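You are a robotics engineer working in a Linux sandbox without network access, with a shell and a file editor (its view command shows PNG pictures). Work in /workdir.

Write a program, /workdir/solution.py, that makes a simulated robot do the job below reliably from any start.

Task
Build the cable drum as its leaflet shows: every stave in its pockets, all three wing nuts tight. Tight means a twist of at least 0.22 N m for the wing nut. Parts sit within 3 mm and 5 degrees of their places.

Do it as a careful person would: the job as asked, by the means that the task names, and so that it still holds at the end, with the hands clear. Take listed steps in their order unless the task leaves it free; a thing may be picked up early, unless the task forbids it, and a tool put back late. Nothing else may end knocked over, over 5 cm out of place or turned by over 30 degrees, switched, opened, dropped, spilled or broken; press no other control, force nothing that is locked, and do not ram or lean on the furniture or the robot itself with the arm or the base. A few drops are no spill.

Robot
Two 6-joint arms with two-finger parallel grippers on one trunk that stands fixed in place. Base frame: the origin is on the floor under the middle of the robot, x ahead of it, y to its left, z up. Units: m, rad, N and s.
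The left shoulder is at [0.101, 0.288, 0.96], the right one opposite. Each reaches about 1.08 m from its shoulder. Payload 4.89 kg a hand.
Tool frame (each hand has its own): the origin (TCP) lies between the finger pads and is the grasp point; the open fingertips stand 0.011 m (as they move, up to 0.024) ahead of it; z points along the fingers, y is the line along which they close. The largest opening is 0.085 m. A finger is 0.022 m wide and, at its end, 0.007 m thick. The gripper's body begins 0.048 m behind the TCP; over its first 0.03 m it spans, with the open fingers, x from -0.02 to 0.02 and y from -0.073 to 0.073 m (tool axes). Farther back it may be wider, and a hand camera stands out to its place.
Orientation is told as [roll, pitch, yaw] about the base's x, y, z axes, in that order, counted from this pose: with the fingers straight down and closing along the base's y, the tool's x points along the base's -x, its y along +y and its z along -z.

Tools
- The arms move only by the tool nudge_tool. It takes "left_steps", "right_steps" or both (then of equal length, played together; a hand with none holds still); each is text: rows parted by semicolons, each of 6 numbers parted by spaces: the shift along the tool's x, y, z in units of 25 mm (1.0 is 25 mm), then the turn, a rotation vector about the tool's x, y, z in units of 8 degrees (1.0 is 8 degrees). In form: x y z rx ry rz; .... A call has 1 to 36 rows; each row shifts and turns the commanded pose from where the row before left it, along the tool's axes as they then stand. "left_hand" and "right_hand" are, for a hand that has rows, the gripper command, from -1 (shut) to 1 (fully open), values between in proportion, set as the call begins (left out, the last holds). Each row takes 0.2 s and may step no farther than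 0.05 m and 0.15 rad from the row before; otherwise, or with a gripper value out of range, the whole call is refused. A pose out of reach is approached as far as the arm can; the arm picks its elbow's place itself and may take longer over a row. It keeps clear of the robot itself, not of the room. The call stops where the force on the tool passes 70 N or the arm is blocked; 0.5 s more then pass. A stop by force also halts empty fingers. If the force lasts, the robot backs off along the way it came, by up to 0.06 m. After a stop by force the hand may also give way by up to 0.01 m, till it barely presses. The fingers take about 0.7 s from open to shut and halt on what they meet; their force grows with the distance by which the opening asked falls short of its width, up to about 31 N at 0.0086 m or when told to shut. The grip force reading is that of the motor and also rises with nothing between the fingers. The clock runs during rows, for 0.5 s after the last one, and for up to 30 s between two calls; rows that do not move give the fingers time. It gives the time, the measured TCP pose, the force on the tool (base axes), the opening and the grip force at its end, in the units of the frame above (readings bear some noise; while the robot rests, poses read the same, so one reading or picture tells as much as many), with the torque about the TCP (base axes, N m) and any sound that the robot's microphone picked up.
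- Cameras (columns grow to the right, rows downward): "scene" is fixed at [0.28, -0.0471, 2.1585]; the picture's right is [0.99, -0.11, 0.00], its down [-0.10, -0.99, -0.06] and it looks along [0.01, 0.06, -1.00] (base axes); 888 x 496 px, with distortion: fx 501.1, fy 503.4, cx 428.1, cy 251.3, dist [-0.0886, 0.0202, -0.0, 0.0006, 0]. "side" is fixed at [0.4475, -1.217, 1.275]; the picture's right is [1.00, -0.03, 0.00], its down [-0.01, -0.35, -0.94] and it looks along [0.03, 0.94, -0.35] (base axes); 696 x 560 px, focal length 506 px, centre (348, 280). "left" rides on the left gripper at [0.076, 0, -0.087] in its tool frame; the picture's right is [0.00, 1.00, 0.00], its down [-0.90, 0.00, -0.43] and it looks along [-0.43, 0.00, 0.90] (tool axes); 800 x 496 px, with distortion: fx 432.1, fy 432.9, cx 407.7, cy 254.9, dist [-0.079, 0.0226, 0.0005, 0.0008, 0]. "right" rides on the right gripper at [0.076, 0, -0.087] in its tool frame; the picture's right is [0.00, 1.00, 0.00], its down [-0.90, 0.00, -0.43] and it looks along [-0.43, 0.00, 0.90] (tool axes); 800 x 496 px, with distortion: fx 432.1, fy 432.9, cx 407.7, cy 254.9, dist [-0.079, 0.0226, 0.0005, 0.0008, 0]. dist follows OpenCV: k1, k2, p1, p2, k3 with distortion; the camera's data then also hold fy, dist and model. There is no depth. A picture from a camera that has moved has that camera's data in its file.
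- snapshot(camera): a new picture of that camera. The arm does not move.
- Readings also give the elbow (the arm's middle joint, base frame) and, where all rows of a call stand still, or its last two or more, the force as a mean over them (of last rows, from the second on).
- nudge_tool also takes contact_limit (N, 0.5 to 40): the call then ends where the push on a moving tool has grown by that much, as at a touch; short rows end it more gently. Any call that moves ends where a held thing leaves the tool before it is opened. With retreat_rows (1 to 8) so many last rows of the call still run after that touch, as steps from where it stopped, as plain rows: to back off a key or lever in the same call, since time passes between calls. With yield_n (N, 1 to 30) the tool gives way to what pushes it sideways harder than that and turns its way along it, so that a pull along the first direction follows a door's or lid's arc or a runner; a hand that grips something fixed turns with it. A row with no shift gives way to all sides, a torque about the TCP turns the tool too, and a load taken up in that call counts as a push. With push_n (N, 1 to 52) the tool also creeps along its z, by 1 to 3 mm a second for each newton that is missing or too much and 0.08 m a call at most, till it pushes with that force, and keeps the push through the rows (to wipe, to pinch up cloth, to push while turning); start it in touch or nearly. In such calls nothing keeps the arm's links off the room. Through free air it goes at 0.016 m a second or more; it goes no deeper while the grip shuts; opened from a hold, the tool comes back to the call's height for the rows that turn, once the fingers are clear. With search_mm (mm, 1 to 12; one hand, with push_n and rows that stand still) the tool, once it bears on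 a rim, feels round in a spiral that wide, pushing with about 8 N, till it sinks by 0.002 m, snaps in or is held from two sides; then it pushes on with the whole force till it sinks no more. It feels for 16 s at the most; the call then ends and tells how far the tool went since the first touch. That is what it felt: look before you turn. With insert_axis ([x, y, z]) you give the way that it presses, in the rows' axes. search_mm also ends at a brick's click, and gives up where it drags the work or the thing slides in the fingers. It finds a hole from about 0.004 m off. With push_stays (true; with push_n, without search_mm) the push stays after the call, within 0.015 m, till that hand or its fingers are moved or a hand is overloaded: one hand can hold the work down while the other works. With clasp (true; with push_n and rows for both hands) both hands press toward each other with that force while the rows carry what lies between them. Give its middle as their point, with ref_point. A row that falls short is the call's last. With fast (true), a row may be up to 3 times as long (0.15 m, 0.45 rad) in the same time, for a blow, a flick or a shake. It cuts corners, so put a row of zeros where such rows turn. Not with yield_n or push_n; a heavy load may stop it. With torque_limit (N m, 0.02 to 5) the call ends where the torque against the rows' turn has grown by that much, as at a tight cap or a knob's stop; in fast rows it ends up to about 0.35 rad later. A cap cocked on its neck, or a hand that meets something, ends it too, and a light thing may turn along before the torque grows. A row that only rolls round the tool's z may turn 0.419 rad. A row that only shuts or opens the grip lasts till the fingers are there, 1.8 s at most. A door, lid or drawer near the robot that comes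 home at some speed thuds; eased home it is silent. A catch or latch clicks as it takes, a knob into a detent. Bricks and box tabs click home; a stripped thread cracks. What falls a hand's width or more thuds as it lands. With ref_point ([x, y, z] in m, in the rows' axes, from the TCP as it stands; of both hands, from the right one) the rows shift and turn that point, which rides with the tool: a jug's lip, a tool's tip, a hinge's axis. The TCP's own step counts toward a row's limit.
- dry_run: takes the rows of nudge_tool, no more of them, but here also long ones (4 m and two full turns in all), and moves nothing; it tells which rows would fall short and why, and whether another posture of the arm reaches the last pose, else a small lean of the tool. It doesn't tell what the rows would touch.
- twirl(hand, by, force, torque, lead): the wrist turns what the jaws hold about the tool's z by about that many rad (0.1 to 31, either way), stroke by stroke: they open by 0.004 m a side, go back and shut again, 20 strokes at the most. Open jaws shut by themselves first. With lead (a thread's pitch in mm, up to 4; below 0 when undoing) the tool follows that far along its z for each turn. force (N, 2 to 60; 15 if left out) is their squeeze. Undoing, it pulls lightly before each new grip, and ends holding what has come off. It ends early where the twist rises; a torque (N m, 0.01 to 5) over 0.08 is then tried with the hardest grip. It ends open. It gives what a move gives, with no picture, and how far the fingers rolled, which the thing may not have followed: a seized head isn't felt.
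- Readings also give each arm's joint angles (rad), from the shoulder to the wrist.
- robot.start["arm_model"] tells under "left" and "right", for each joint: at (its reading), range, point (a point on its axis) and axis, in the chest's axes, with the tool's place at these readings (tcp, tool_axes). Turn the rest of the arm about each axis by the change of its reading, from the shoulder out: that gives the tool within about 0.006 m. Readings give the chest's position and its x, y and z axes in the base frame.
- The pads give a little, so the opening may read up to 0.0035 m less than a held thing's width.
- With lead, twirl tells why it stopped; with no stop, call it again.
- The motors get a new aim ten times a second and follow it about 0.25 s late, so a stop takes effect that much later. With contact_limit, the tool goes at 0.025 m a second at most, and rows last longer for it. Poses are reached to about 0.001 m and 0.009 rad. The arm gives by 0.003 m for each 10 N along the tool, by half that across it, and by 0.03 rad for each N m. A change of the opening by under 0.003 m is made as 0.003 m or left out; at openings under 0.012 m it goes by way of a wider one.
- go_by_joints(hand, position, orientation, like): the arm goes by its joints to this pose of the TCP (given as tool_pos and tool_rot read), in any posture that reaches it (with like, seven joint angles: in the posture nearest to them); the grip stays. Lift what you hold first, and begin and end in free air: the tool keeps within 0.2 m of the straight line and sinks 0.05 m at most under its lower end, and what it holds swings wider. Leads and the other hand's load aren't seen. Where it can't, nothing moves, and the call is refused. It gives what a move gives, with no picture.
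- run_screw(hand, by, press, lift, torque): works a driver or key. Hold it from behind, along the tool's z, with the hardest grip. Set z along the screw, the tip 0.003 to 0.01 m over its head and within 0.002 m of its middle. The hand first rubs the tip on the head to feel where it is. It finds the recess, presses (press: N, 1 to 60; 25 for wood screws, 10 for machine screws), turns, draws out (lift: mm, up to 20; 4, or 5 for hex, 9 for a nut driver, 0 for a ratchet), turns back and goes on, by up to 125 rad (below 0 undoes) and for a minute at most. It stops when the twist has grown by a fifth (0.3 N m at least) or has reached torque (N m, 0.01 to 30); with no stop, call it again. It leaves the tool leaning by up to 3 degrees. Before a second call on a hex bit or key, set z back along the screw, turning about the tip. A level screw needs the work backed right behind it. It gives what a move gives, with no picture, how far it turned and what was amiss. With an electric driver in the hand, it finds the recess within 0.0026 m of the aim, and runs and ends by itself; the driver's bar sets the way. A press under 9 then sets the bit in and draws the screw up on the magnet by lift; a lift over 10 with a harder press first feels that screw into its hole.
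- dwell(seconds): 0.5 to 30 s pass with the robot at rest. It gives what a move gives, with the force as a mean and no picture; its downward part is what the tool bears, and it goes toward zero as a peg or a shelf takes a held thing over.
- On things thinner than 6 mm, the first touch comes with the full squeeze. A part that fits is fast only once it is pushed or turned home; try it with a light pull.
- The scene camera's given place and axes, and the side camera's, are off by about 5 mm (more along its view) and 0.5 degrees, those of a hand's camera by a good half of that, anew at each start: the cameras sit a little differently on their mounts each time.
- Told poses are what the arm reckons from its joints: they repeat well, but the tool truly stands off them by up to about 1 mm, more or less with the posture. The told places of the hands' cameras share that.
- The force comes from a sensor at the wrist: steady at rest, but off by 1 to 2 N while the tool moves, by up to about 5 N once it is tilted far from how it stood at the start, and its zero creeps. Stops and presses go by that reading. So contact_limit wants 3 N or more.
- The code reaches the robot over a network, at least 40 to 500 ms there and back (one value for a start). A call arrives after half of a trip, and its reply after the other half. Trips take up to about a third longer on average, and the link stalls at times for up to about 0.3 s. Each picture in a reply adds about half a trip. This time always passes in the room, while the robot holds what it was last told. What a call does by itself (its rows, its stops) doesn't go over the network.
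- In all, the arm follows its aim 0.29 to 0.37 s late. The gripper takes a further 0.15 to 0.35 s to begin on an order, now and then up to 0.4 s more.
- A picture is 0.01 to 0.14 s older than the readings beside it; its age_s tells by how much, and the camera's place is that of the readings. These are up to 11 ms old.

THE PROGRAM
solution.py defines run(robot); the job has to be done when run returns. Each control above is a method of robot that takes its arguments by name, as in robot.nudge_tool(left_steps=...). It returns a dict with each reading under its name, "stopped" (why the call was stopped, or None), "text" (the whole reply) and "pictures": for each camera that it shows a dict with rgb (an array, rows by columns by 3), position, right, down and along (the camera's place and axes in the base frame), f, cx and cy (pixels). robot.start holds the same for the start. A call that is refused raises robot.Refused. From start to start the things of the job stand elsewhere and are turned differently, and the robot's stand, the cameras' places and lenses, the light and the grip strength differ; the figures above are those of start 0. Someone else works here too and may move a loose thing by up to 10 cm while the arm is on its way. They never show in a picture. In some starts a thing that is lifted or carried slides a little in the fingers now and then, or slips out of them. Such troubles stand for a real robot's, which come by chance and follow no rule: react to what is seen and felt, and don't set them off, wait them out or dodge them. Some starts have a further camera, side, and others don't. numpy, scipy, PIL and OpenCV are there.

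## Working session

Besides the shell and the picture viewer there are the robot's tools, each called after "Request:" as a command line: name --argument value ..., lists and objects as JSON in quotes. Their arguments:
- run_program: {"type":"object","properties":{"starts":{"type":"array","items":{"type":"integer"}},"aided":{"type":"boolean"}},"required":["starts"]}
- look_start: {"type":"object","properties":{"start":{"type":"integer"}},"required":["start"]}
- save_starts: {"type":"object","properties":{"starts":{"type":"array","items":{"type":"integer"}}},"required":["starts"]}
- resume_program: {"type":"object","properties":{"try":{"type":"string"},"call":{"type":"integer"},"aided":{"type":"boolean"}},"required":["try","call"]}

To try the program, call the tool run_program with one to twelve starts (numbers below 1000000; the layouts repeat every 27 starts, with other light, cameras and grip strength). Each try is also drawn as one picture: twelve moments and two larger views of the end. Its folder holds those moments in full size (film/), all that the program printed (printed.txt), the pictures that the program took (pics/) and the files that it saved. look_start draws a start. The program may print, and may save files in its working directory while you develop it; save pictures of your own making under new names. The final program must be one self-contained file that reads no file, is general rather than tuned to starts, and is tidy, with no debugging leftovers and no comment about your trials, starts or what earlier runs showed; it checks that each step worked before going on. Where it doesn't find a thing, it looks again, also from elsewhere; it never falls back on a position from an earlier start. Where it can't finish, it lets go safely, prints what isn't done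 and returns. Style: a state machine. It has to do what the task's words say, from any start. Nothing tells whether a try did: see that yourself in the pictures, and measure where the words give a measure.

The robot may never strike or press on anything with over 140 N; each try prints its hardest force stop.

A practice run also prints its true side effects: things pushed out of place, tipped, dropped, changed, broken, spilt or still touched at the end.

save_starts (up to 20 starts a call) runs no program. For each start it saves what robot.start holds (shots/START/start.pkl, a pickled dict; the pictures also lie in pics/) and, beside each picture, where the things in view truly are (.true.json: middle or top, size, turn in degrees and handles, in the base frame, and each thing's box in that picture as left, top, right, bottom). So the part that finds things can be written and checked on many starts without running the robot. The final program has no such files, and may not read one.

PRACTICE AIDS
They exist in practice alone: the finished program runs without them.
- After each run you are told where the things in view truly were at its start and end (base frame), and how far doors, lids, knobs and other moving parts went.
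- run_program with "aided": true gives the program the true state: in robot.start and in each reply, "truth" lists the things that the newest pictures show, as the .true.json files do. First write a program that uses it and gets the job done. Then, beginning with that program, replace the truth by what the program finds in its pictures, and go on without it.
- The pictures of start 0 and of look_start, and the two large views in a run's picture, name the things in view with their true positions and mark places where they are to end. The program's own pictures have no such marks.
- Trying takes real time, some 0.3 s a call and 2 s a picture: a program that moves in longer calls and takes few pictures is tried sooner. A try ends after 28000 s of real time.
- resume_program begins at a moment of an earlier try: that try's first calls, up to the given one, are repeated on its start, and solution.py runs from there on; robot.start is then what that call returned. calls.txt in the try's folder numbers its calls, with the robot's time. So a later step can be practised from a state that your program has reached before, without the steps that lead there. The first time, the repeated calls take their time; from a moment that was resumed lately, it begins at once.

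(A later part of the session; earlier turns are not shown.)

```bash
cd /workdir && cat src/c_bench.py src/d_world.py
```

```text
# ---------------------------------------------------------------- finding things on the bench
class Plan:
    """A grid laid over the bench."""

    def __init__(self, low, high, cell):
        self.low, self.cell = np.array(low[:2], float), cell
        self.xy = np.stack(np.meshgrid(*(np.arange(low[i], high[i], cell) for i in (0, 1)), indexing="ij"), -1)
        self.shape = self.xy.shape[:2]

    def points(self, z):
        return np.dstack([self.xy, np.full(self.shape, z)])

    def index(self, points):
        cells = np.round((np.asarray(points)[..., :2] - self.low) / self.cell).astype(int)
        return np.clip(cells[..., 0], 0, self.shape[0] - 1), np.clip(cells[..., 1], 0, self.shape[1] - 1)

    def offsets(self, reach):
        steps = np.arange(-int(reach / self.cell) - 1, int(reach / self.cell) + 2) * self.cell
        return np.stack(np.meshgrid(steps, steps, [0.0], indexing="ij"), -1)[:, :, 0]

    def mean(self, image, kernel):
        return cv2.filter2D(image, -1, kernel.astype(np.float32) / kernel.sum(), borderType=cv2.BORDER_CONSTANT)

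    def ring_mean(self, image, inner, outer):
        radius = apart(self.offsets(outer), ORIGIN)
        return self.mean(image, (radius >= inner) & (radius <= outer))

    def grown(self, image, by):
        return cv2.dilate(image, (apart(self.offsets(by), ORIGIN) <= by + 1e-6).astype(np.uint8))

    def room(self, mask):
        """For each cell of a mask, the distance to the nearest cell outside it."""
        return cv2.distanceTransform(mask.astype(np.uint8), cv2.DIST_L2, 5) * self.cell

    def peaks(self, score, least, spacing):
        score, found = score.copy(), []
        while score.max() > least and len(found) < 12:
            found.append(np.unravel_index(score.argmax(), self.shape))
            score[apart(self.xy, self.xy[found[-1]]) < spacing] = -np.inf
        return found

    def heights(self, solids):
        """The top of the highest solid over each cell; 0 where there is none."""
        tops = np.zeros(self.shape, np.float32)
        for corners in sorted(solids, key=lambda c: c[:, 2].max()):
            cells = np.round((corners[:, 1::-1] - self.low[::-1]) / self.cell * 8).astype(np.int32)
            cv2.fillConvexPoly(tops, cv2.convexHull(cells), float(corners[:, 2].max()), shift=3)
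        return tops


REACH_LOW, REACH_HIGH = (0.4, -0.75), (1.3, 0.85)
PLAN = Plan(REACH_LOW, REACH_HIGH, 0.002)
ROUGH = Plan(REACH_LOW, REACH_HIGH, 0.005)


MIDDLE_H = {"nut": NUT_H / 2, "washer": WASHER_T / 2}


class Part:
    def __init__(self, kind, pose):
        self.kind = kind
        self.pose = pose @ Pose(ORIGIN, rx(np.pi)) if kind == "stave" and pose.R[2, 2] < 0 else pose    # its ends are alike

    @property
    def upright(self):
        return self.pose.R[2, 2] > 0.95

    @property
    def roll(self):
        """Its turn about its own z axis, counted from where its x axis is level."""
        return np.arctan2(*self.pose.R[2, :2])

    @property
    def is_floor(self):
        """Whether its first piece has a level top on which things may lie."""
        return self.kind in ("base", "rack", "cover") and bool(self.pose.lean < 0.03)

    @property
    def middle(self):
        return self.pose(EZ * MIDDLE_H.get(self.kind, 0))

    @property
    def corners(self):
        return self.pose(np.concatenate(PIECES[self.kind]))


def solids_of(parts):
    return [part.pose(piece) for part in parts for piece in PIECES[part.kind]]


LEVELS = np.arange(0.66, 0.96, 0.0125)


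def find_cover(views):
    """The top flange, however it lies: a steel bush in the middle of a wooden disc."""
    bushes = []
    for z in LEVELS:
        grey, warm, _ = gather(views, ROUGH.points(z), "is_grey", "is_warm")
        likeness = ROUGH.ring_mean(grey, BUSH_BORE, BUSH_R) + ROUGH.ring_mean(warm, 0.03, 0.1)
        bushes += [[*ROUGH.xy[cell], z] for cell in ROUGH.peaks(likeness, 1.1, 0.03)]
    if not bushes:
        return None
    R = np.array([rot(outward(a) * deg(lean)) for lean in (0, 7, 15, 25, 35, 45, 55) for a in angles(1 + min(lean, 15))] * len(bushes))
    p = np.repeat(bushes, len(R) // len(bushes), 0) - R[:, :, 2] * BUSH_H

    def score(p, R):
        inner, outer = (gather(views, placed(p, R, ring(30) * (FLANGE_R + s)), "red")[0] for s in (-0.003, 0.003))
        return (np.clip(inner - outer, -10, 60).mean(1) / 60 + share(views, placed(p, R, ring(12) * 0.11), "is_warm")
                + share(views, placed(p, R, ring(8) * (BUSH_R + BUSH_BORE) / 2 + EZ * BUSH_H), "is_grey"))

    disc = best_fit(fit(views, RIM, pose, (0.004, 0.004, 0.004, 0.03, 0.03, 0)) for _, pose in evolve(score, p, R, 0.006, 0.05, 60)[:4])
    if disc.support < 0.4:
        return None
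    hole_bolt_washer = np.r_[cylinder(0.0035, 0, BOLT_OUT - 0.003, n=12), cylinder(WASHER_R - 0.001, 0.001, WASHER_T, n=12)]
    marks = np.concatenate([b + hole_bolt_washer for b in BOLTS])
    turns = around(disc.pose, (5, deg(60), deg(0.5)))
    return turns[share(views, [t(marks) for t in turns], "is_wood").argmin()]


def find_base(views):
    """The wooden disc that lies flat in these views, at whatever height."""
    scores = []
    for z in LEVELS:
        warm, count = gather(views, ROUGH.points(z), "is_warm")
        wood = (2 * warm - 1) * (count > 0)
        scores.append(ROUGH.ring_mean(wood, FLANGE_R - 0.022, FLANGE_R - 0.003) - ROUGH.ring_mean(wood, FLANGE_R + 0.003, FLANGE_R + 0.022))
    for cell in ROUGH.peaks(np.max(scores, axis=0), 0.7, 0.2):
        guess = Pose([*ROUGH.xy[cell], LEVELS[np.argmax([s[cell] for s in scores])]])
        guess = best_guess(views, RIM, around(guess, (0, 0.018, 0.003), (1, 0.018, 0.003), (2, 0.03, 0.003)), 0.003, 60)
        disc = fit(views, RIM, guess, (0.01, 0.01, 0.01, 0, 0, 0))
        if disc.support > 0.4:
            return turn_of_base(views, disc.pose)
    return None


def turn_of_base(views, disc):
    """The pockets give the turn up to a ninth; the bolts stand in every third gap."""
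    guess = best_guess(views, POCKET_RING, around(disc, (5, deg(20), deg(1))), 0.002)
    base = fit(views, BASE, guess, (0.003, 0.003, 0.003, 0, 0, 0.03), (3, 2)).pose

    def bolts_seen(pose):
        axes = pose(np.concatenate([b + np.outer(np.linspace(0.01, BOLT_H - 0.004, 20), EZ) for b in BOLTS]))
        total = 0
        for view in views:
            aside = 2 * BOLT_R * unit(np.cross(axes - view.camera.p, EZ))
            on, left, right = (view.sample(view.rgb, view.project(axes + s * aside)) for s in (0, 1, -1))
            ridge = np.minimum(np.linalg.norm(on - left, axis=1), np.linalg.norm(on - right, axis=1))
            total += np.minimum(ridge, 40) @ view.sample(view.shown, view.project(axes))
        return total

    return max((base.spun(deg(a)) for a in (0, 40, 80)), key=bolts_seen)


def find_rack(views, z, last=None):
    """The dark rack, with or without staves in it."""
    grey, mat, bare, _ = gather(views, ROUGH.points(z + RACK_H), "is_grey", "is_mat", "bare")
    dark = ((grey > 0.3) & (mat < 0.1) & (bare < 45)).astype(np.float32)
    guesses = [(np.inf, last)] if last else []
    for yaw in np.arange(0, np.pi, deg(5)):
        beyond = (np.abs(ROUGH.offsets(0.16) @ rz(yaw))[..., :2] - RACK_HALF).max(-1)
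        inside, border = beyond < 0, (beyond > 0) & (beyond < 0.02)
        score = np.minimum(2 * ROUGH.mean(dark, inside), 0.8) - 2 * ROUGH.mean(mat, inside) - 2 * ROUGH.mean(dark, border) + ROUGH.mean(mat, border)
        guesses.append((score.max(), Pose([*ROUGH.xy[np.unravel_index(score.argmax(), ROUGH.shape)], z], rz(yaw))))
    fits = []
    for score, guess in sorted(guesses, key=lambda g: -g[0])[:5]:
        guess = best_guess(views, RACK, around(guess, (0, 0.018, 0.003), (1, 0.018, 0.003), (5, deg(4.5), deg(1.5))), 0.003, 10)
        staves = solids_of(Part("stave", guess @ slot) for slot in SLOTS)
        fits.append(fit([v.behind(staves) for v in views], RACK, guess, (0.005, 0.005, 0, 0, 0, 0.03)))
    best = max(fits, key=lambda f: f.count)
    if best.support < 0.25:
        return None
    guess = best_guess(views, RACKED, around(best.pose, (0, 0.012, 0.002), (1, 0.012, 0.002), (5, deg(3), deg(1))), 0.002, 40)
    return fit(views, RACKED, guess, ON_PLANE, (3, 2)).pose


def rested(kind, R):
    """The pose of a part that is turned so, with its middle over the origin and its lowest point level with it."""
    return Pose(-R[:, 2] * MIDDLE_H.get(kind, 0) * LEVEL - EZ * (np.concatenate(PIECES[kind]) @ R[2]).min(), R)


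# A nut rests on its side, upright, on its wing tips, rolled toward a wing, on one wing or upside down: tilt and roll.
NUT_RESTS = [rested("nut", rx(deg(tilt)) @ rz(deg(roll)))
             for tilt, roll in ((90, 0), (0, 0), (119, 0), (90, 18), (90, -18), (90, 9), (90, -9), (49, 90), (180, 0))]
NUT_BODY = np.concatenate([0.75 * piece + 0.25 * piece.mean(0) for piece in PIECES["nut"]])


def fit_nut(views, spot):
    """The nut that rests near this spot of a level surface, in the attitude that suits the pictures best."""
    views = sorted(views, key=lambda v: (gather([v], spot + ring(8) * 0.02)[0].sum() < 4, np.linalg.norm(v.camera.p - spot)))[:3]
    steps = np.arange(-5, 6) * 0.0015
    p = np.tile(spot + box(steps, steps, (0,)), (36, 1))
    R = np.repeat([rz(a) for a in angles(36)], len(steps) ** 2, 0)
    fits = []
    for rank, rest in enumerate(NUT_RESTS):
        body = placed(p, R, rest(NUT_BODY))
        best = (2 * share(views, body, "is_warm") + share(views, body, "is_amber")).argmax()
        guess = Pose(p[best], R[best]) @ rest
        each = [fit([view], NUT, guess, (0.004, 0.004, 0, 0, 0, 0.2), (5, 3, 2), Pose(spot)) for view in views]
        fits.append((sum(f.count * f.support for f in each) * (1.1 if rank < 2 else 1), best_fit(each)))
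    return max(fits, key=lambda f: f[0])[1]


def fit_washer(views, spot):
    return best_fit(fit([view], WASHER, Pose(spot), (0.004, 0.004, 0, 0, 0, 0)) for view in views)


def find_small_parts(views, region, z, ground):
    """Washers and nuts on a level surface of this colour class, the surest first."""
    brass = "is_amber" if ground == "is_wood" else "is_warm"
    plain, grey, warm, count = gather(views, PLAN.points(z + WASHER_T), ground, "is_grey", brass)
    seen = ((count > 0) & region).astype(np.float32)

    def ring_share(image, inner, outer):
        return PLAN.ring_mean(image * seen, inner, outer) / np.maximum(PLAN.ring_mean(seen, inner, outer), 0.4)

    if ground == "is_grey":
        spots = [best_guess(views, in_colour(WASHER), [Pose(p) for p in PLAN.points(z)[region]], 0.0012).p]
    else:
        score = (ring_share(grey, 0.0065, 0.0125) - ring_share(grey, 0.016, 0.02)) * (ring_share(plain, 0.016, 0.022) > 0.4)
        spots = [np.array([*PLAN.xy[cell], z]) for cell in PLAN.peaks(score, 0.5, 0.025)]
    fits = [("washer", fit_washer(views, spot)) for spot in spots]
    inside, outside = ring_share(warm, 0, 0.017), ring_share(warm, 0.024, 0.028)
    stands_out = (inside > outside + 0.12) & (ring_share(plain, 0.022, 0.028) > 0.4) & (seen > 0)
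    for cell in PLAN.peaks(stands_out * (4 + inside - 3 * outside), 0, 0.035):
        weight = warm * seen * (apart(PLAN.xy, PLAN.xy[cell]) < 0.024)
        fits.append(("nut", fit_nut(views, np.array([*np.tensordot(weight, PLAN.xy, 2) / weight.sum(), z]))))
    return [Part(kind, f.pose) for kind, f in sorted(fits, key=lambda f: -f[1].support) if f.support > 0.55 and f.count > 12]


class StaveSearch:
    """Explains the amber in the pictures stave by stave."""

    HALF = np.array([STAVE_W, STAVE_T, STAVE_L]) / 2
    BODY = box((-0.0195, -0.007, 0.007, 0.0195), (-0.0035, 0.0035), np.linspace(-0.046, 0.046, 6))
    SIGNS = box((-1, 1), (-1, 1), (-1, 1))
    EDGES = np.argwhere(np.tril((SIGNS[:, None] != SIGNS).sum(2) == 1))

    def __init__(self, views, flanges):
        self.views, self.found = views, []
        self.votes = [v.shown * np.where(v.images["is_warm"] > 0, np.where(v.fill(flanges, 2) > 0, v.images["amber"], 1), -2) for v in views]
        self.tones = [np.log(v.rgb[..., 0] + 10) for v in views]
        self.fresh = [v.shown.copy() for v in views]

    def accept(self, pose):
        """What this stave explains counts for less from now on."""
        self.found.append(pose)
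        for view, votes, fresh in zip(self.views, self.votes, self.fresh):
            np.minimum(votes, 1 - 0.6 * view.fill([pose(stave_corners())], 2), out=votes)
            cv2.polylines(fresh, view.project(pose(self.SIGNS * self.HALF))[self.EDGES].round().astype(np.int32), False, 0, 5)

    def by_colour(self, points, quorum=3):
        total = count = 0
        for view, votes in zip(self.views, self.votes):
            pixels = view.project(points)
            total, count = total + view.sample(votes, pixels).mean(-1), count + view.sample(view.shown, pixels).mean(-1)
        return total / np.maximum(count, quorum)

    def by_edges(self, p, R, quorum=3):
        corners, total, count = placed(p, R, self.SIGNS * (self.HALF - 0.0004)), 0, 0
        for view, tone, fresh in zip(self.views, self.tones, self.fresh):
            eye = np.einsum("ni,nij->nj", view.camera.p - p, R)
            a, b = view.project(corners)[:, self.EDGES].astype(np.float32).transpose(2, 0, 1, 3)
            length = np.linalg.norm(b - a, axis=2) + 0.01
            weight = np.tile(np.sqrt(length) * (eye[:, None] * self.SIGNS[self.EDGES].mean(1) > self.HALF).any(2), 4)
            across = np.tile((b - a)[..., ::-1] * np.float32((2, -2)) / length[..., None], (4, 1))
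            pixels = np.concatenate([a + (b - a) * t for t in (0.12, 0.37, 0.63, 0.88)], axis=1)
            step = np.minimum(4 * np.abs(view.sample(tone, pixels + across) - view.sample(tone, pixels - across)), 1)
            total = total + np.average(step * view.sample(fresh, pixels), 1, weight + 1e-6)
            count = count + np.average(view.sample(view.shown, pixels), 1, weight + 1e-6)
        return total / np.maximum(count, quorum)

    def standing_in(self, place, lean):
        """The pose of the stave in a slot or a pocket, where it stands straight or leans by this much; None if there is none."""
        poses = [place @ Pose(EZ * -0.042, rx(a)) @ Pose(EZ * 0.042) for a in (0, lean, -lean)]
        p, R = np.array([pose.p for pose in poses]), np.array([pose.R for pose in poses])
        colour, edges = self.by_colour(placed(p, R, self.BODY[self.BODY[:, 2] > -0.035]), 1), self.by_edges(p, R, 1)
        best = np.argmax(colour + edges + (0.05, 0, 0))
        return poses[best] if colour[best] > 0.62 and edges[best] > 0.48 else None

    def stray(self, floor, region):
        """The pose of one more stave, which rests anyhow on this height map; None if there is none."""
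        rng, ground = np.random.default_rng(0), floor[region].min()
        cells = np.concatenate([ROUGH.points(z)[region[PLAN.index(ROUGH.xy)]] for z in ground + np.arange(0.006, 0.125, 0.008)])
        cells = cells[cells[:, 2] > floor[PLAN.index(cells)]]
        cells = cells[np.concatenate([self.by_colour(c[:, None]) for c in np.array_split(cells, len(cells) // 20000 + 1)]) > 0.45]
        if len(cells) < 10:
            return None
        R = Rotation.from_quat(rng.normal(size=(15000, 4))).as_matrix()
        for k, attitude in enumerate((rx(0), rx(np.pi / 2), ry(np.pi / 2))):
            R[k::6] = Rotation.from_rotvec(rng.uniform(0, np.pi, (2500, 1)) * EZ).as_matrix() @ attitude
        p = cells[rng.integers(len(cells), size=len(R))] + R[:, :, 2] * rng.uniform(-0.035, 0.035, (len(R), 1))

        def score(p, R):
            body = placed(p, R, self.BODY)
            over = body[..., 2] - floor[PLAN.index(body)]
            sunk, afloat = np.maximum(-over, 0).mean(1), np.maximum(over.min(1) - 0.005, 0)
            shared = sum((np.abs(other.inv()(body)) < self.HALF + 0.001).all(2).mean(1) for other in self.found)
            return self.by_colour(body) + self.by_edges(p, R) - 90 * sunk - 3 * afloat - shared - 2 * (~region[PLAN.index(body)]).mean(1)

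        distinct = []
        for value, pose in evolve(score, p, R, 0.007, 0.2):
            if all(np.linalg.norm(pose.p - other.p) > 0.004 or np.abs(pose.R.T @ other.R).diagonal().min() < 0.99 for _, other in distinct):
                distinct.append((value, pose))
        views = [v.behind([other(stave_corners()) for other in self.found], 0) for v in self.views]
        fits = [(value, fit(views, STAVE_CLOSE, pose, [0.002] * 3 + [0.04] * 3, (3, 2))) for value, pose in distinct[:8]]
        value, best = max(fits, key=lambda f: f[0] + f[1].support)
        return best.pose if value > 0.9 and best.support > 0.42 else None


# ---------------------------------------------------------------- what is known of the bench
class Bench:
    """Where the things are and how far the work has come."""

    def __init__(self):
        self.z, self.z_felt = None, False
        self.base = self.cover = self.rack = None
        self.cover_home = None
        self.loose = []                     # staves, washers and nuts that are not built in yet
        self.table = self.clutter = None    # maps: the bench top, and the heights of things unknown
        self.fixtures = None                # map: the bulky things that stood there from the beginning
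        self.failed_grasps = []
        self.filled = set()                 # pockets with a stave
        self.covered = False
        self.washered, self.nutted, self.snug, self.tight = set(), set(), set(), set()      # bolts

    def pocket(self, index):
        return self.base.pose @ POCKETS[index]

    def on_bolt(self, index, height=0.0):
        """A pose on a bolt's axis, so high over the top flange."""
        return self.base.pose @ Pose(BOLTS[index] + EZ * (COVER_H + height))

    def spare(self, *kinds):
        return [part for part in self.loose if part.kind in kinds]

    def missing(self, kind):
        built, needed = {"stave": (self.filled, POCKETS), "washer": (self.washered, BOLTS), "nut": (self.nutted, BOLTS)}[kind]
        return len(needed) - len(built) - len(self.spare(kind))

    def seated(self):
        return [Part("stave", self.pocket(i)) for i in self.filled]

    def fastened(self):
        return [Part("washer", self.on_bolt(i)) for i in self.washered] + [Part("nut", self.on_bolt(i, WASHER_T)) for i in self.nutted]

    def parts(self):
        return [p for p in (self.base, self.cover, self.rack) if p] + self.seated() + self.fastened() + self.loose

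    def racked(self, part):
        return part.pose.lean < 0.02 and min(np.linalg.norm(self.rack.pose(slot.p) - part.middle) for slot in SLOTS) < 0.004

    @property
    def cover_in_the_way(self):
        return not self.covered and apart(self.cover.middle, self.base.middle) < 2 * FLANGE_R - 0.01

    def height_for(self, hang=0.0):
        """How high the TCP travels, with so much hanging under it."""
        top = max(self.z + FLANGE_T + BOLT_H, *(part.corners[:, 2].max() for part in self.loose + [self.cover]))
        return top + 0.015 + max(hang, 0.05)

    @property
    def progress(self):
        return self.covered + sum(map(len, (self.filled, self.washered, self.nutted, self.snug, self.tight)))

    def next_pocket(self):
        """The staves go in side by side, beginning on the robot's right."""
        vacant = [i for i in range(len(POCKETS)) if i not in self.filled and all(apart(p.middle, self.pocket(i).p) > 0.025 for p in self.loose)]
        if not vacant:
            raise Trouble("the pockets are blocked")
        return min(vacant, key=lambda i: ((i - 1) % len(POCKETS) not in self.filled, self.pocket(i).p[1]))

    # ------------------------------------------------------------ surveys
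    def update(self, views):
        self.update_flanges(views)
        self.update_rack([v.behind(solids_of([self.base, self.cover] + self.seated())) for v in views])
        self.loose = []
        if self.covered:
            self.update_bolts(views)
        elif not self.cover_in_the_way:
            self.update_staves(views)
        self.update_maps(views)
        self.update_small_parts(views)
        self.update_maps(views)

    def update_flanges(self, views):
        cover = find_cover(views)
        if cover is None:
            raise Trouble("the top flange is not in sight")
        if self.covered and cover.lean < 0.04 and abs(cover.p[2] - self.on_bolt(0).p[2]) < 0.005:
            self.move_drum(cover)
            return
        self.covered = False
        cover = fit(views, COVER, cover, (0.003, 0.003, 0.003, 0.02, 0.02, 0.03), (3, 2)).pose
        self.cover = Part("cover", Pose(cover.p, rz(cover.yaw)) if cover.lean < 0.025 else cover)
        self.cover_home = self.cover_home or self.cover.pose
        if self.base and self.cover_in_the_way:
            return
        views = [v.behind(solids_of([self.cover])) for v in views]
        base = find_base(views)
        if base is None:
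            raise Trouble("the base flange is not in sight")
        if not self.z_felt:
            self.z = base.p[2] - FLANGE_T
        if self.filled and apart(base.p, self.base.middle) < 0.006:
            self.refit_bolts(views)
        else:
            self.base, self.filled = Part("base", base.at_height(self.z + FLANGE_T)), set()
            self.refit_base(views, least=0.2)

    def update_rack(self, views):
        rack = find_rack(views, self.z, self.rack and self.rack.pose.at_height(self.z))
        if rack is None and self.rack is None:
            raise Trouble("the stave rack is not in sight")
        self.rack = Part("rack", rack or self.rack.pose)

    def update_staves(self, views):
        """Only a stave that stands straight in its pocket counts as set; one that leans there is loose."""
        search = StaveSearch([v.behind(solids_of([self.base])[1:], 1) for v in views], [solids_of([p])[0] for p in (self.base, self.cover)])
        poses = {i: search.standing_in(self.pocket(i), deg(12.5)) for i in range(len(POCKETS))}
        self.filled = {i for i, pose in poses.items() if pose and pose.lean < 0.01}
        self.loose += [Part("stave", pose) for i, pose in poses.items() if pose and i not in self.filled]
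        self.loose += [Part("stave", pose) for pose in (search.standing_in(self.rack.pose @ slot, deg(9)) for slot in SLOTS) if pose]
        if self.missing("stave") > 0:
            self.update_maps(views)
            floor = np.maximum(self.z, PLAN.heights([solids_of([part])[0] for part in self.parts() if part.is_floor]))
            for part in self.seated() + self.loose:
                search.accept(part.pose)
            while self.missing("stave") > 0 and (pose := search.stray(floor, self.table & ~self.fixtures)):
                search.accept(pose)
                self.loose.append(Part("stave", pose))

    def update_bolts(self, views):
        def having(colour, height, radius):
            return {i for i in range(len(BOLTS)) if share(views, self.on_bolt(i, height)(ring(12) * radius), colour) > 0.4}

        self.nutted = having("is_amber", BOLT_OUT - 0.0015, 0.006)
        self.washered = having("is_grey", WASHER_T, 0.0115) | self.nutted
        self.snug &= self.nutted
        self.tight &= self.nutted

    def update_small_parts(self, views):
        """Look on the mat, and for what is still missing on the flanges and on the rack."""
        grounds = [(None, self.z, "is_mat"), (self.cover, self.cover.middle[2], "is_wood"), (self.rack, self.z + RACK_H, "is_grey")]
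        for part, z, colour in grounds + [(self.base, self.z + FLANGE_T, "is_wood")]:
            if self.missing("washer") <= 0 and self.missing("nut") <= 0:
                break
            region = PLAN.heights(solids_of([part])) > 0 if part else PLAN.room(self.table) > 0.006
            hiding = [solid for solid in solids_of(self.parts()) if solid[:, 2].max() > z + 0.003]
            for found in find_small_parts([v.behind(hiding) for v in views], region, z, colour):
                if self.missing(found.kind) > 0 and all(apart(found.middle, p.middle) > 0.015 for p in self.fastened()):
                    self.loose.append(found)

    def update_maps(self, views):
        """Whatever is on the bench and is neither mat nor a known part is taken to rise steeply from its edge."""
        solids = solids_of(self.parts())
        mat = gather([v.behind(solids) for v in views], PLAN.points(self.z), "is_mat")[0] > 0.45
        known = mat | (PLAN.grown(PLAN.heights(solids), 0.006) > 0)
        _, labels = cv2.connectedComponents((PLAN.room(known) > 0.012).astype(np.uint8))
        top = PLAN.grown((labels == labels[PLAN.index(self.base.middle)]).astype(np.uint8), 0.012)
        self.table = cv2.fillConvexPoly(np.zeros_like(top), cv2.convexHull(cv2.findNonZero(top)), 1) > 0
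        unknown = ~known & (PLAN.room(self.table) > 0.01)
        unknown &= PLAN.grown((PLAN.room(unknown) > 0.005).astype(np.uint8), 0.008) > 0
        self.clutter = unknown * (self.z + np.minimum(0.01 + 2 * PLAN.room(~known), 0.28)).astype(np.float32)
        if self.fixtures is None:
            self.fixtures = unknown & (PLAN.grown((PLAN.room(unknown) > 0.035).astype(np.uint8), 0.06) > 0)

    # ------------------------------------------------------------ close looks
    def move_drum(self, pose):
        """Follow the drum to where it is seen, keeping the numbers of its bolts and pockets."""
        turn = wrap(pose.yaw - self.base.pose.yaw, deg(120))
        self.base.pose = Pose([*pose.p[:2], self.z + FLANGE_T], self.base.pose.R @ rz(turn))
        if self.covered:
            self.cover.pose = self.base.pose.raised(COVER_H)

    def refit_base(self, views, hiding=(), least=0.3):
        views = [v.behind(solids_of([self.base])[1:] + solids_of(self.seated() + list(hiding))) for v in views]
        found = fit(views, BASE, self.base.pose, (0.004, 0.004, 0.001, 0, 0, 0.05), (9, 5, 2))
        if found.support < least or found.count < 40:
            raise Trouble("the base flange is not where it was")
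        self.move_drum(found.pose)

    def refit_bolts(self, views):
        """Follow the base by the tips of its bolts, which no stave hides."""
        guesses = around(self.base.pose, (0, 0.006, 0.001), (1, 0.006, 0.001), (5, deg(7), deg(1)))
        found = fit(views, BOLT_ENDS, best_guess(views, BOLT_ENDS, guesses, 0.001), ON_PLANE, (3, 2))
        if found.support < 0.3 or found.count < 20:
            raise Trouble("the bolts are not where they were")
        self.move_drum(found.pose)

    def refit_drum(self, view):
        """Follow the closed drum by its top flange."""
        found = fit([view.behind(solids_of(self.fastened()))], COVER, self.cover.pose, (0.004, 0.004, 0.002, 0.005, 0.005, 0.01), (9, 5, 2))
        if found.support < 0.3 or found.count < 15 or abs(found.pose.p[2] - self.cover.middle[2]) > 0.004:
            raise Trouble("the top flange does not sit on the drum")
        self.move_drum(found.pose)

    def refit(self, part, view):
        """Find a loose part or the top flange again in a close picture."""
        eye, frame = view.camera.p, Pose(part.middle)
        views = [view.behind([solid for solid in solids_of(p for p in self.parts() if p is not part)
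                              if solid[:, 2].max() > frame.p[2] and np.linalg.norm(solid.mean(0) - eye) < np.linalg.norm(frame.p - eye)])]
        shape = {"stave": STAVE_CLOSE, "nut": NUT, "washer": WASHER, "cover": COVER}[part.kind]
        guess = best_guess(views, shape, around(part.pose, (0, 0.007, 0.001), (1, 0.007, 0.001), frame=frame), 0.001)
        slack = ON_PLANE * (1, 1, 0, 0, 0, part.kind != "washer")
        found = track(views, shape, guess, slack, frame)
        if part.kind == "nut":
            other = track(views, shape, fit_nut(views, np.array([*frame.p[:2], part.corners[:, 2].min()])).pose, slack, frame)
            found = other if other.count * other.support > 1.1 * found.count * found.support else found
        if found.support < 0.45 or found.count < 10:
            raise Trouble(f"the {part.kind} is not where it was")
        return found.pose

    def find_bolt(self, index, view):
        """Where a bolt's axis meets the top flange, from a close picture of its end or of its washer."""
        shape = WASHER if index in self.washered else BOLT_END
        guess = best_guess([view], shape, around(self.on_bolt(index), (0, 0.006, 0.0005), (1, 0.006, 0.0005)), 0.0007)
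        found = track([view], shape, guess, (0.002, 0.002, 0, 0, 0, 0))
        if found.support < 0.25:
            raise Trouble("the bolt is not where it was")
        return found.pose

    def find_nut(self, index, view):
        """The pose of the nut on a bolt."""
        guesses = around(self.on_bolt(index, WASHER_T + 0.003), (0, 0.005, 0.001), (1, 0.005, 0.001), (2, 0.004, 0.002))
        turns = [best_guess([view], NUT, [g.spun(a) for g in guesses], 0.001) for a in angles(36)[:18]]
        found = best_fit(fit([view], NUT, t, (0.001, 0.001, 0.003, 0, 0, 0.1), (4,)) for t in turns)
        found = track([view], NUT, found.pose, (0.001, 0.001, 0.002, 0, 0, 0.1))
        if found.support < 0.45:
            raise Trouble("no nut is seen on the bolt")
        return found.pose
```

```bash
cd /workdir && cat src/e_plan.py src/f_arm.py
```

```text
# ---------------------------------------------------------------- planning grasps and places
def skin(solids, spacing):
    """Points all over the faces of convex solids."""
    points = []
    for corners in solids:
        for a, b, c in corners[ConvexHull(corners).simplices]:
            n = int(max(np.linalg.norm(b - a), np.linalg.norm(c - a)) / spacing) + 1
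            points += [a + (b - a) * i / n + (c - a) * j / n for i in range(n + 1) for j in range(n + 1 - i)]
    points = np.array(points)
    return points[np.unique(np.round(points / spacing * 1.5), axis=0, return_index=True)[1]]


BODY_SKIN = skin(BODY, 0.01)
WRIST_SKIN = 0.065 * np.concatenate([ring(12) * np.cos(a) - EZ * np.sin(a) for a in deg([0, 25, 50, 80])])
MARGINS = (0.008, 0.004, 0.0015)
HOVER = 0.045
Grasp = namedtuple("Grasp", "tool width opening slack", defaults=[0.004])   # slack: how much narrower the part may prove
Transfer = namedtuple("Transfer", "side part grasp goal")                   # without a goal the part is built in


@functools.lru_cache(maxsize=None)
def finger_skin(opening):
    return skin(finger_solids(opening), 0.004)


def lifted(pose, by):
    """The tool pose moved up in the plane of the pads."""
    return pose.moved(unit(EZ - pose.R[2, 1] * pose.R[:, 1]) * by)


def hover(side, pose):
    return drawn_in(side, lifted(pose, HOVER))


class Terrain:
    """The heights that a hand has to stay above."""

    def __init__(self, bench, without=None, reserved=()):
        self.bench, self.height = bench, bench.height_for()
        self.spots = functools.lru_cache(maxsize=None)(self.find_spots)
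        parts = [part for part in bench.parts() if part is not without]
        floors = PLAN.heights([solids_of([part])[0] for part in parts if part.is_floor])
        others = [solid for part in parts for solid in solids_of([part])[part.is_floor:]]
        others = np.maximum(bench.clutter, PLAN.heights(others + list(reserved)))
        self.things = np.maximum(floors, others)
        sides = PLAN.xy[bench.table][:, 1]
        beside = (PLAN.xy[..., 1] > sides.max() + 0.13) | (PLAN.xy[..., 1] < sides.min() - 0.13)
        ground = np.where(beside, 2.0, bench.z * PLAN.grown(bench.table.astype(np.uint8), 0.01))
        self.tops = {m: np.max([ground, PLAN.grown(floors, m), PLAN.grown(others, m) + m], axis=0) for m in MARGINS}

    def clears(self, side, pose, opening, margin):
        wrists = (posture(side, pose).wrists[:, None] + WRIST_SKIN).reshape(-1, 3)
        points = np.r_[pose(finger_skin(round(opening, 3))), pose(BODY_SKIN) - EZ * 0.01, wrists]
        return (points[:, 2] > self.tops[margin][PLAN.index(points)] - 0.0015).all()

    def admits(self, side, pose, opening, margin):
        """Whether the hand can come down to this pose and leave it again."""
        if not reachable(side, pose) or not self.clears(side, pose, opening, margin):
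            return False
        low = hover(side, pose)
        high = drawn_in(side, low.at_height(max(low.p[2], self.height)))
        way = [low, high] + [low.moved((end.p - low.p) * t) for end in (pose, high) for t in (0.3, 0.6)]
        return reachable(side, high) and all(self.clears(side, p, opening, margin) for p in way if apart(p.p, pose.p) > 1e-4)

    def find_spots(self, side, near, radius):
        """Free places on the mat within easy reach, the best first."""
        low = PLAN.room((self.things == 0) & self.bench.table)
        tall = PLAN.room(self.things < self.bench.z + 0.05)
        cost = apart(PLAN.xy, near) - 4 * np.minimum(low, radius + 0.04) - 2 * np.minimum(tall, 0.14)
        suits = (low > radius + 0.014) & (tall > 0.08) & (distance_from(side, PLAN.xy) < 0.82)
        return [np.array([*PLAN.xy[cell], self.bench.z]) for cell in PLAN.peaks(np.where(suits, 2 - cost, 0), 0, 0.04)]


def low_grasp(point, axis, tilt, width, play=0.012):
    """Close along this axis on a point, with the pads' lowest corner 7 mm under it."""
    inset = np.interp(abs(tilt), deg([0, 30, 45, 60]), [FINGER_HALF, 0.007, 0.00535, 0.00406])
    back = (0.007 - inset * np.sin(abs(tilt))) / np.cos(tilt)
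    R = rz(heading(axis) - np.pi / 2) @ rx(np.arcsin(axis[2])) @ facing(0, tilt)
    return Grasp(Pose(point - R @ (np.sign(tilt) * (FINGER_HALF - inset), 0, fingertip(width) - back), R), width, width + play)


def fitting_grasps(part):
    """Grasps from above, in which the part can be built in."""
    if part.kind == "cover":
        grasps = [low_grasp(EZ * 0.0095, outward(deg(90 + a) - part.pose.yaw), deg(t), 2 * BUSH_R, 0.02)
                  for t in (0, 20) for a in (0, 30, -30, 60, -60)]
    elif not part.upright:
        grasps = []
    elif part.kind == "washer":
        grasps = [low_grasp(EZ * WASHER_T, axis, 0, 2 * WASHER_R) for axis in ring(12)]
    elif part.kind == "nut":
        grasps = [low_grasp(EZ * 0.0115, axis, 0, NUT_SPAN) for axis in ring(2)]
    else:
        grasps = [Grasp(Pose((aside, 0, STAVE_L / 2 + up), facing(a, deg(t))), STAVE_T, opening)
                  for up, opening, asides in ((0, 0.03, [0]), (0.008, 0.021, [0, 0.012, -0.012])) for aside in asides
                  for t in (0, 7, -7, 14, -14) for a in angles(2)]
    return [grasp._replace(tool=part.pose @ grasp.tool) for grasp in grasps]


def carrying_grasps(part):
    """Any grasps of a loose part, the safest first."""
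    pose, lowest = part.pose, part.corners[:, 2].min() + 0.008

    def low(points, axes, tilts, width):
        return [low_grasp(np.maximum(p, (-np.inf, -np.inf, lowest)), s * axis, deg(t), width)
                for p in points for t in tilts for axis in axes for s in (1, -1)]

    def level(axis):
        return [unit(axis * LEVEL)] if abs(axis[2]) < 0.35 else []

    if part.kind == "washer":
        return low([pose.p], ring(18)[:9], (0, -15, -25, -35, -45, 20, -55), 2 * WASHER_R)
    if part.kind == "nut":
        tilts = (0, 15, 30, -30, -40, -50, 40, -15, -60) if abs(pose.R[2, 0]) < 0.1 else (0,)     # a low tip needs a level pad
        by_tips = low([pose(EZ * NUT_WIDEST)], level(pose.R[:, 0]), tilts, NUT_SPAN)
        narrow = [g._replace(tool=g.tool @ Pose(EX * shift), opening=NUT_SPAN + 0.007) for g in by_tips[:2] for shift in (0, 0.006, -0.006)]
        by_hub = low([pose(EZ * 0.005)], level(pose.R[:, 1]), (0, -25, 25, -45), 2 * NUT_R)
        by_wing = [g._replace(opening=0.017) for s in sorted((1, -1), key=lambda s: -s * pose.R[2, 0])
                   for g in low([pose(WING_END * (s, 1, 1))], level(pose.R @ (WING_ACROSS * (s, 1, 1))), (0,), WING_W)]
        by_ends = low([part.middle], level(pose.R[:, 2]), (0, -20, 20, -40), NUT_H)
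        return by_tips + narrow + by_hub + by_wing + [g._replace(slack=0.012) for g in by_ends]
    points = [pose(EZ * along) for along in (0, 0.02, -0.02, 0.035, -0.035)]
    grasps = [grasp for axis, width in zip(pose.R.T, (STAVE_W, STAVE_T)) if abs(axis[2]) < 0.75
              for grasp in low(points, [axis], (0, -45, -55, 35, -20, 20, -35, 45), width)]
    grasps = [g for g in grasps if g.tool.inv()(part.corners)[:, 2].min() > -0.04]
    return [g._replace(tool=lifted(g.tool, by)) for by in (0, 0.003) for g in grasps]


def rests(part):
    """The ways in which a part may be put down, in ranks: to stand, to lie, and as it is."""
    ranks = {"washer": [[rx(0)]],
             "nut": [[rx(deg(tilt)) @ rz(part.roll) for tilt in tilts] for tilts in ((0, 15, 30), (90,))] + [[part.pose.R]],
             "stave": [[rx(0), rx(np.pi)], [turn(deg(a)) for turn in (rx, ry) for a in (90, -90)]]}[part.kind]
    return [[rested(part.kind, R) for R in rank] for rank in ranks]


def settled(kind, pose):
    """The part once it is let go in this pose: a nut that leans a little rocks onto its base."""
    part = Part(kind, pose)
    if kind == "nut" and pose.R[2, 2] > 0.8:
        part.pose = Pose([*pose.p[:2], part.corners[:, 2].min()], rot(swing(pose.R[:, 2], EZ)) @ pose.R)
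    return part


def within(grasp, part, rank):
    """Those of the rests into which the part can be put in this grasp, with the hand off the bench."""
    def stays_off(tool):
        return tool.R[2, 2] < -0.45 and tool(finger_skin(grasp.width))[:, 2].min() > -0.0005 and tool(BODY_SKIN)[:, 2].min() > 0.01

    return [rest for rest in rank if stays_off(rest @ part.pose.inv() @ grasp.tool)]


def untried(bench, grasps):
    return [g for g in grasps if all(np.linalg.norm(g.tool.p - t.p) > 0.004 or g.tool.angle_to(t) > 0.1 for t in bench.failed_grasps)]


def plan_pick(bench, parts, arms):
    """The best of these parts to build in as it stands, with hand and grasp; None if there is none."""
    for margin in MARGINS[:3 if parts and parts[0].kind == "stave" else 2]:
        for part in parts:
            terrain = Terrain(bench, part)
            for side in sides_by_distance(part.middle):
                def cost(grasp):
                    tilt = np.arccos(min(1.0, -grasp.tool.R[:, 2] @ part.pose.R[:, 2]))
                    return 100 * tilt - 5000 * grasp.opening + abs(posture(side, grasp.tool).roll - arms[side].roll)

                for grasp in sorted(untried(bench, fitting_grasps(part)), key=cost):
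                    if terrain.admits(side, grasp.tool, grasp.opening, margin):
                        return Transfer(side, part, grasp, None)
    return None


def placings(terrain, side, part, grasp, rank):
    """Yields poses on free spots of the mat in which the hand can leave the part, the best first."""
    def awkwardness(goal):
        q = posture(side, goal @ hand)
        return abs(q.roll - roll) + 2 * abs(q.bend - np.pi / 2) + 2 * max(q.pitch, 0)

    hand, roll = part.pose.inv() @ grasp.tool, posture(side, grasp.tool).roll
    for rest in within(grasp, part, rank):
        for spot in terrain.spots(side, tuple(part.middle), round(apart(Part(part.kind, rest).corners, ORIGIN).max(), 3)):
            for goal in sorted((Pose(spot, rz(a)) @ rest for a in angles(16)), key=awkwardness):
                if terrain.admits(side, goal @ hand, grasp.opening, MARGINS[0]):
                    yield goal


def resting_place(bench, side, part, grasp):
    """Where to put down a part that a hand holds."""
    if part.kind == "cover":
        return Pose(bench.cover_home.p, rz(part.pose.yaw))
    terrain = Terrain(bench)
    for rank in rests(part):
        for goal in placings(terrain, side, part, grasp, rank):
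            return goal
    raise Trouble(f"there is no room to put the {part.kind} down")


def plan_staging(bench, part, reserved=()):
    """How to bring a part to a free spot: standing it up if that can be done in one go, else a step toward that."""
    here, there, ranks = Terrain(bench, part), Terrain(bench, part, reserved), rests(part)

    def handy(side, staged, rank):
        """Whether the next step can be taken from there."""
        grasps = fitting_grasps(staged) or (g for g in carrying_grasps(staged) if any(within(g, staged, r) for r in ranks[:rank]))
        return any(there.admits(side, g.tool, g.opening, MARGINS[0]) for g in grasps)

    grasps = untried(bench, carrying_grasps(part))
    for margins in (MARGINS[:2], MARGINS[2:]):
        for rank, margin, side in itertools.product(range(len(ranks)), margins, sides_by_distance(part.middle)):
            usable = (g for g in grasps if here.admits(side, g.tool, g.opening, margin) and within(g, part, ranks[rank]))
            for grasp in itertools.islice(usable, 12):
                for goal in itertools.islice(placings(there, side, part, grasp, ranks[rank]), 40):
                    if handy(side, settled(part.kind, goal), rank):
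                        return Transfer(side, part, grasp, goal)
    return None


def plan_clearing(bench, site):
    """Plan to move a part off a flange, out of the base's way, or from where the drum would shut it in; None if none needs it."""
    way = np.linspace(bench.base.middle, site, 12)
    reserved = [cylinder(FLANGE_R, 0, COVER_H, site)] + [cylinder(FLANGE_R + 0.01, -FLANGE_T, 0, p) for p in way]
    for part in sorted(bench.loose, key=lambda p: (-round(p.middle[2], 2), apart(p.middle, site))):
        on_cover = apart(part.middle, bench.cover.middle) < FLANGE_R + 0.01
        near = apart(part.middle, site) < FLANGE_R + (0.05 if part.kind == "washer" else 0.075)
        in_the_way = apart(way, part.middle).min() < FLANGE_R + 0.032 < apart(way[0], part.middle) + 0.002
        if (on_cover or near or in_the_way) and not (part.kind == "stave" and part.upright):
            if transfer := plan_staging(bench, part, reserved):
                return transfer
    return None


def building_site(bench):
    """Where to drag the base so that both hands reach all round it; None if it stands well."""
    others = np.maximum(bench.clutter, PLAN.heights(solids_of([bench.cover, bench.rack])))
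    shortfall = np.max([*(distance_from(side, PLAN.xy) - 0.82 for side in MIRROR),
                        FLANGE_R - 0.006 - PLAN.room(bench.table), FLANGE_R + 0.006 - PLAN.room(others == 0)], axis=0)
    if shortfall[PLAN.index(bench.base.middle)] <= max(0, shortfall.min() + 0.006) + (0.02 if bench.filled else 0):
        return None
    cost = np.maximum(shortfall, -0.012) + 0.02 * apart(PLAN.xy, bench.base.middle) - 0.05 * PLAN.room(bench.table)
    return np.array([*PLAN.xy[np.unravel_index(cost.argmin(), PLAN.shape)], bench.base.middle[2]])


def drag_path(base, handle, site):
    """The base's poses as it is dragged by a point of a bolt: it slides along and turns after the bolt."""
    count = int(np.ceil(apart(base.p, site) / 0.014))
    step, poses = (site - base.p) / count, [base]
    for _ in range(count):
        poses.append(poses[-1].moved(step).spun(np.cross(poses[-1].R @ handle, step)[2] / 0.088 ** 2))
    return poses


def plan_drag(bench, site):
    """Hand, point of a bolt and turn of the tool with which to drag the base to the site."""
    base, terrain = bench.base.pose, Terrain(bench, bench.base)
    handles = sorted(BOLTS + EZ * (BOLT_H + (0.007 if bench.filled else -0.02)), key=lambda h: apart(base(h), site))
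    yaws = sorted(angles(12), key=lambda a: abs(np.cos(a - heading(site - base.p))) + abs(wrap(a)) / 4)
    for tilt, handle in itertools.product(deg([0, 15, 30]), handles[:2]):
        for side, yaw in itertools.product(sides_by_distance(base(handle)), yaws):
            R = facing(yaw, -tilt)
            if all(terrain.admits(side, Pose(end(handle), R), 0.03, MARGINS[1]) for end in (base, drag_path(base, handle, site)[-1])):
                return side, handle, R
    raise Trouble("no hand can get at the base flange")


# ---------------------------------------------------------------- moving an arm
Load = namedtuple("Load", "kind held width")        # held: the part's pose in the tool frame
# How a held part shows, how exactly it is gripped, and the ways (tool axis, reach, step) in which it may slide.
IN_HAND = {"stave": (STAVE_CLOSE, (0.0015, 0.0003, 0.0015, 0.005, 0.02, 0.005),
                     [(0, 0.008, 0.002), (2, 0.015, 0.0015), (4, deg(15), deg(3))]),
           "cover": (COVER, (0.001, 0.0005, 0.001, 0.005, 0.01, 0.03),
                     [(0, 0.006, 0.002), (2, 0.008, 0.002), (4, deg(12), deg(2)), (5, deg(16), deg(2))]),
           "washer": (WASHER, (0.001, 0.0003, 0.0003, 0, 0.005, 0), [(0, 0.008, 0.002)]),
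           "nut": (NUT, (0.001, 0.0005, 0.0005, 0.01, 0.03, 0.03),
                   [(0, 0.006, 0.002), (2, 0.006, 0.002), (3, deg(12), deg(4)), (4, deg(20), deg(5)), (5, deg(12), deg(4))])}


class Arm:
    def __init__(self, robot, side, readings):
        self.robot, self.side, self.readings = robot, side, readings
        self.mount = self.balance = self.load = None

    def reading(self, name):
        return self.readings[f"{self.side}_{name}"]

    @property
    def pose(self):
        return Pose(self.reading("tool_pos"), Rotation.from_euler("xyz", self.reading("tool_rot")).as_matrix() @ DOWN)

    @property
    def roll(self):
        return posture(self.side, self.pose).roll

    @property
    def twist(self):
        """Torque against a clockwise roll."""
        return -self.pose.R[:, 2] @ self.reading("wrist_torque")

    @property
    def carried(self):
        return self.pose @ self.load.held

    def holds(self, width, slack=0.004):
        return width - slack < self.reading("width") < width + 0.002

    def take_over(self, kind, held):
        self.load = Load(kind, held, self.reading("width") + 0.001)

    def aim(self, goal):
        """The tool pose that brings the load to this pose."""
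        return goal @ self.load.held.inv()

    def line(self, start, goal, step):
        """Poses along a straight line, with the wrist rolling the way that its range allows."""
        lean = swing(start.R[:, 2], goal.R[:, 2])
        roll = heading(((rot(lean) @ start.R).T @ goal.R)[:, 0])
        by_wrist = posture(self.side, goal).roll - posture(self.side, start).roll
        roll += 2 * np.pi * np.round((by_wrist - roll) / (2 * np.pi))
        count = int(np.ceil(max(1, np.linalg.norm(goal.p - start.p) / step, np.hypot(np.linalg.norm(lean), roll) / 0.14)))
        return [Pose(start.p + (goal.p - start.p) * t, rot(lean * t) @ start.R @ rz(roll * t))
                for t in np.arange(1, count + 1) / count]

    def play(self, poses, opening=None, **limits):
        """Send the poses as rows. True if one of the limits ended the move; any other stop is trouble."""
        hand = {} if opening is None else {self.side + "_hand": float(np.clip(2 * opening / OPEN - 1, -1, 1))}
        for first in range(0, len(poses), 36):
            batch = poses[first:first + 36]
            steps = [a.inv() @ b for a, b in zip([self.pose] + batch, batch)]
            rows = [np.r_[s.p / 0.025, Rotation.from_matrix(s.R).as_rotvec() / deg(8)] for s in steps]
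            text = ";".join(" ".join(f"{v:.5f}" for v in row) for row in rows)
            self.readings.update(self.robot.nudge_tool(**{self.side + "_steps": text}, **hand, **limits))
            if self.load and not self.holds(self.load.width):
                raise Trouble(f"the {self.load.kind} has slipped")
            if self.readings["stopped"] and not limits:
                raise Trouble(self.readings["stopped"])
            if self.readings["stopped"]:
                return True
        return False

    def move(self, goal, opening=None, step=0.04):
        self.play(self.line(self.pose, goal, step) + [goal], opening)

    def settle(self, goal, within=0.0004):
        """Go to a pose and correct the landing."""
        for _ in range(3):
            if apart(self.pose.p, goal.p) < within and abs(self.pose.p[2] - goal.p[2]) < 0.001 and self.pose.angle_to(goal) < 0.008:
                break
            self.move(goal)

    def travel(self, goal, height, opening=None):
        """Up to the height, across, and down to the goal. The fingers are set only once they are up."""
        up, over = (drawn_in(self.side, p.at_height(max(p.p[2], height))) for p in (self.pose, goal))
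        if opening is not None and abs(opening - self.reading("width")) > 0.003 and up.p[2] > self.pose.p[2] + 0.015:
            self.move(up)
        way = [self.pose] + [up, up] * int(up.p[2] > self.pose.p[2] + 0.003)
        way += [drawn_in(self.side, p) for p in self.line(up, over, 0.04)]
        way += [over] * int(over.p[2] > goal.p[2] + 0.003) + [goal, goal]
        self.play([p for a, b in zip(way, way[1:]) for p in self.line(a, b, 0.045)], opening)
        if np.linalg.norm(self.pose.p - goal.p) > 0.004 or self.pose.angle_to(goal) > 0.03:
            self.move(goal)
        if np.linalg.norm(self.pose.p - goal.p) > 0.004:
            raise Trouble(f"the {self.side} hand fell short")

    def feel(self, goal, force, step=0.003):
        """Go slowly; True if the tool touched something on the way."""
        return self.play(self.line(self.pose, goal, step) + [goal], contact_limit=force)

    def touch_down(self, goal, entry, force):
        """Lower the load from so high over this pose till it bears; gives how far above the pose that is."""
        aim = self.aim(goal)
        if self.pose.p[2] < aim.p[2] + entry - 0.002:
            self.move(self.pose.at_height(aim.p[2] + entry), step=0.01)
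        self.settle(aim.raised(entry), 0.0005)
        self.feel(aim.raised(-0.006), force, 0.002 if entry < 0.005 else 0.003)
        return self.carried.p[2] - goal.p[2]

    def lower(self, goal):
        """Bring the open fingers down round a part."""
        if self.feel(goal, 6, 0.005):
            if self.pose.p[2] > goal.p[2] + 0.0025:
                raise Trouble("the fingers met something on their way down")
            goal = goal.at_height(self.pose.p[2] + 0.0007)
        self.settle(goal, 0.0007)

    def grip(self, opening):
        self.play([self.pose], opening)

    def rise(self):
        """Straight up at first, then as the reach allows."""
        clear, end = lifted(self.pose, 0.018), hover(self.side, self.pose)
        self.play(self.line(self.pose, clear, 0.01) + self.line(clear, end, 0.02) + [end])

    def let_go(self, play=0.012):
        self.load = None
        self.grip(self.reading("width") + play)
        self.rise()

    def turn(self, angle, opening=None, step=0.41, **limits):
        """Set the fingers, then roll about the tool's axis."""
        count = int(np.ceil(abs(angle) / step))
        return self.play([self.pose.spun(angle * k / count) for k in range(opening is None, count + 1)], opening, **limits)

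    def shoot(self):
        return self.robot.snapshot(camera=self.side)["pictures"][self.side], self.pose, self.reading("width")

    def view(self, shot):
        picture, pose, width = shot
        return View(picture, pose, self.mount, width, self.balance)

    def look(self):
        return self.view(self.shoot())

    def calibrate(self, pictures):
        self.mount, self.balance = find_mount(pictures), find_balance(pictures)
        if self.mount is None or self.balance is None:
            self.mount = None
            raise Trouble(f"the {self.side} camera could not be calibrated")

    def check_load(self, view):
        """See how the load sits between the fingers, in case it has slid."""
        shape, slack, slides = IN_HAND[self.load.kind]
        pads = self.pose @ Pose(EZ * 0.015)
        found = track([view], shape, self.carried, slack, pads)
        slid = best_fit(track([view], shape, pose, slack, pads) for span in slides for pose in around(self.carried, span, frame=pads))
        if slid.support > max(0.8, found.support + 0.06):
            found = slid
        if found.support > 0.35:
            self.load = self.load._replace(held=self.pose.inv() @ found.pose)
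```

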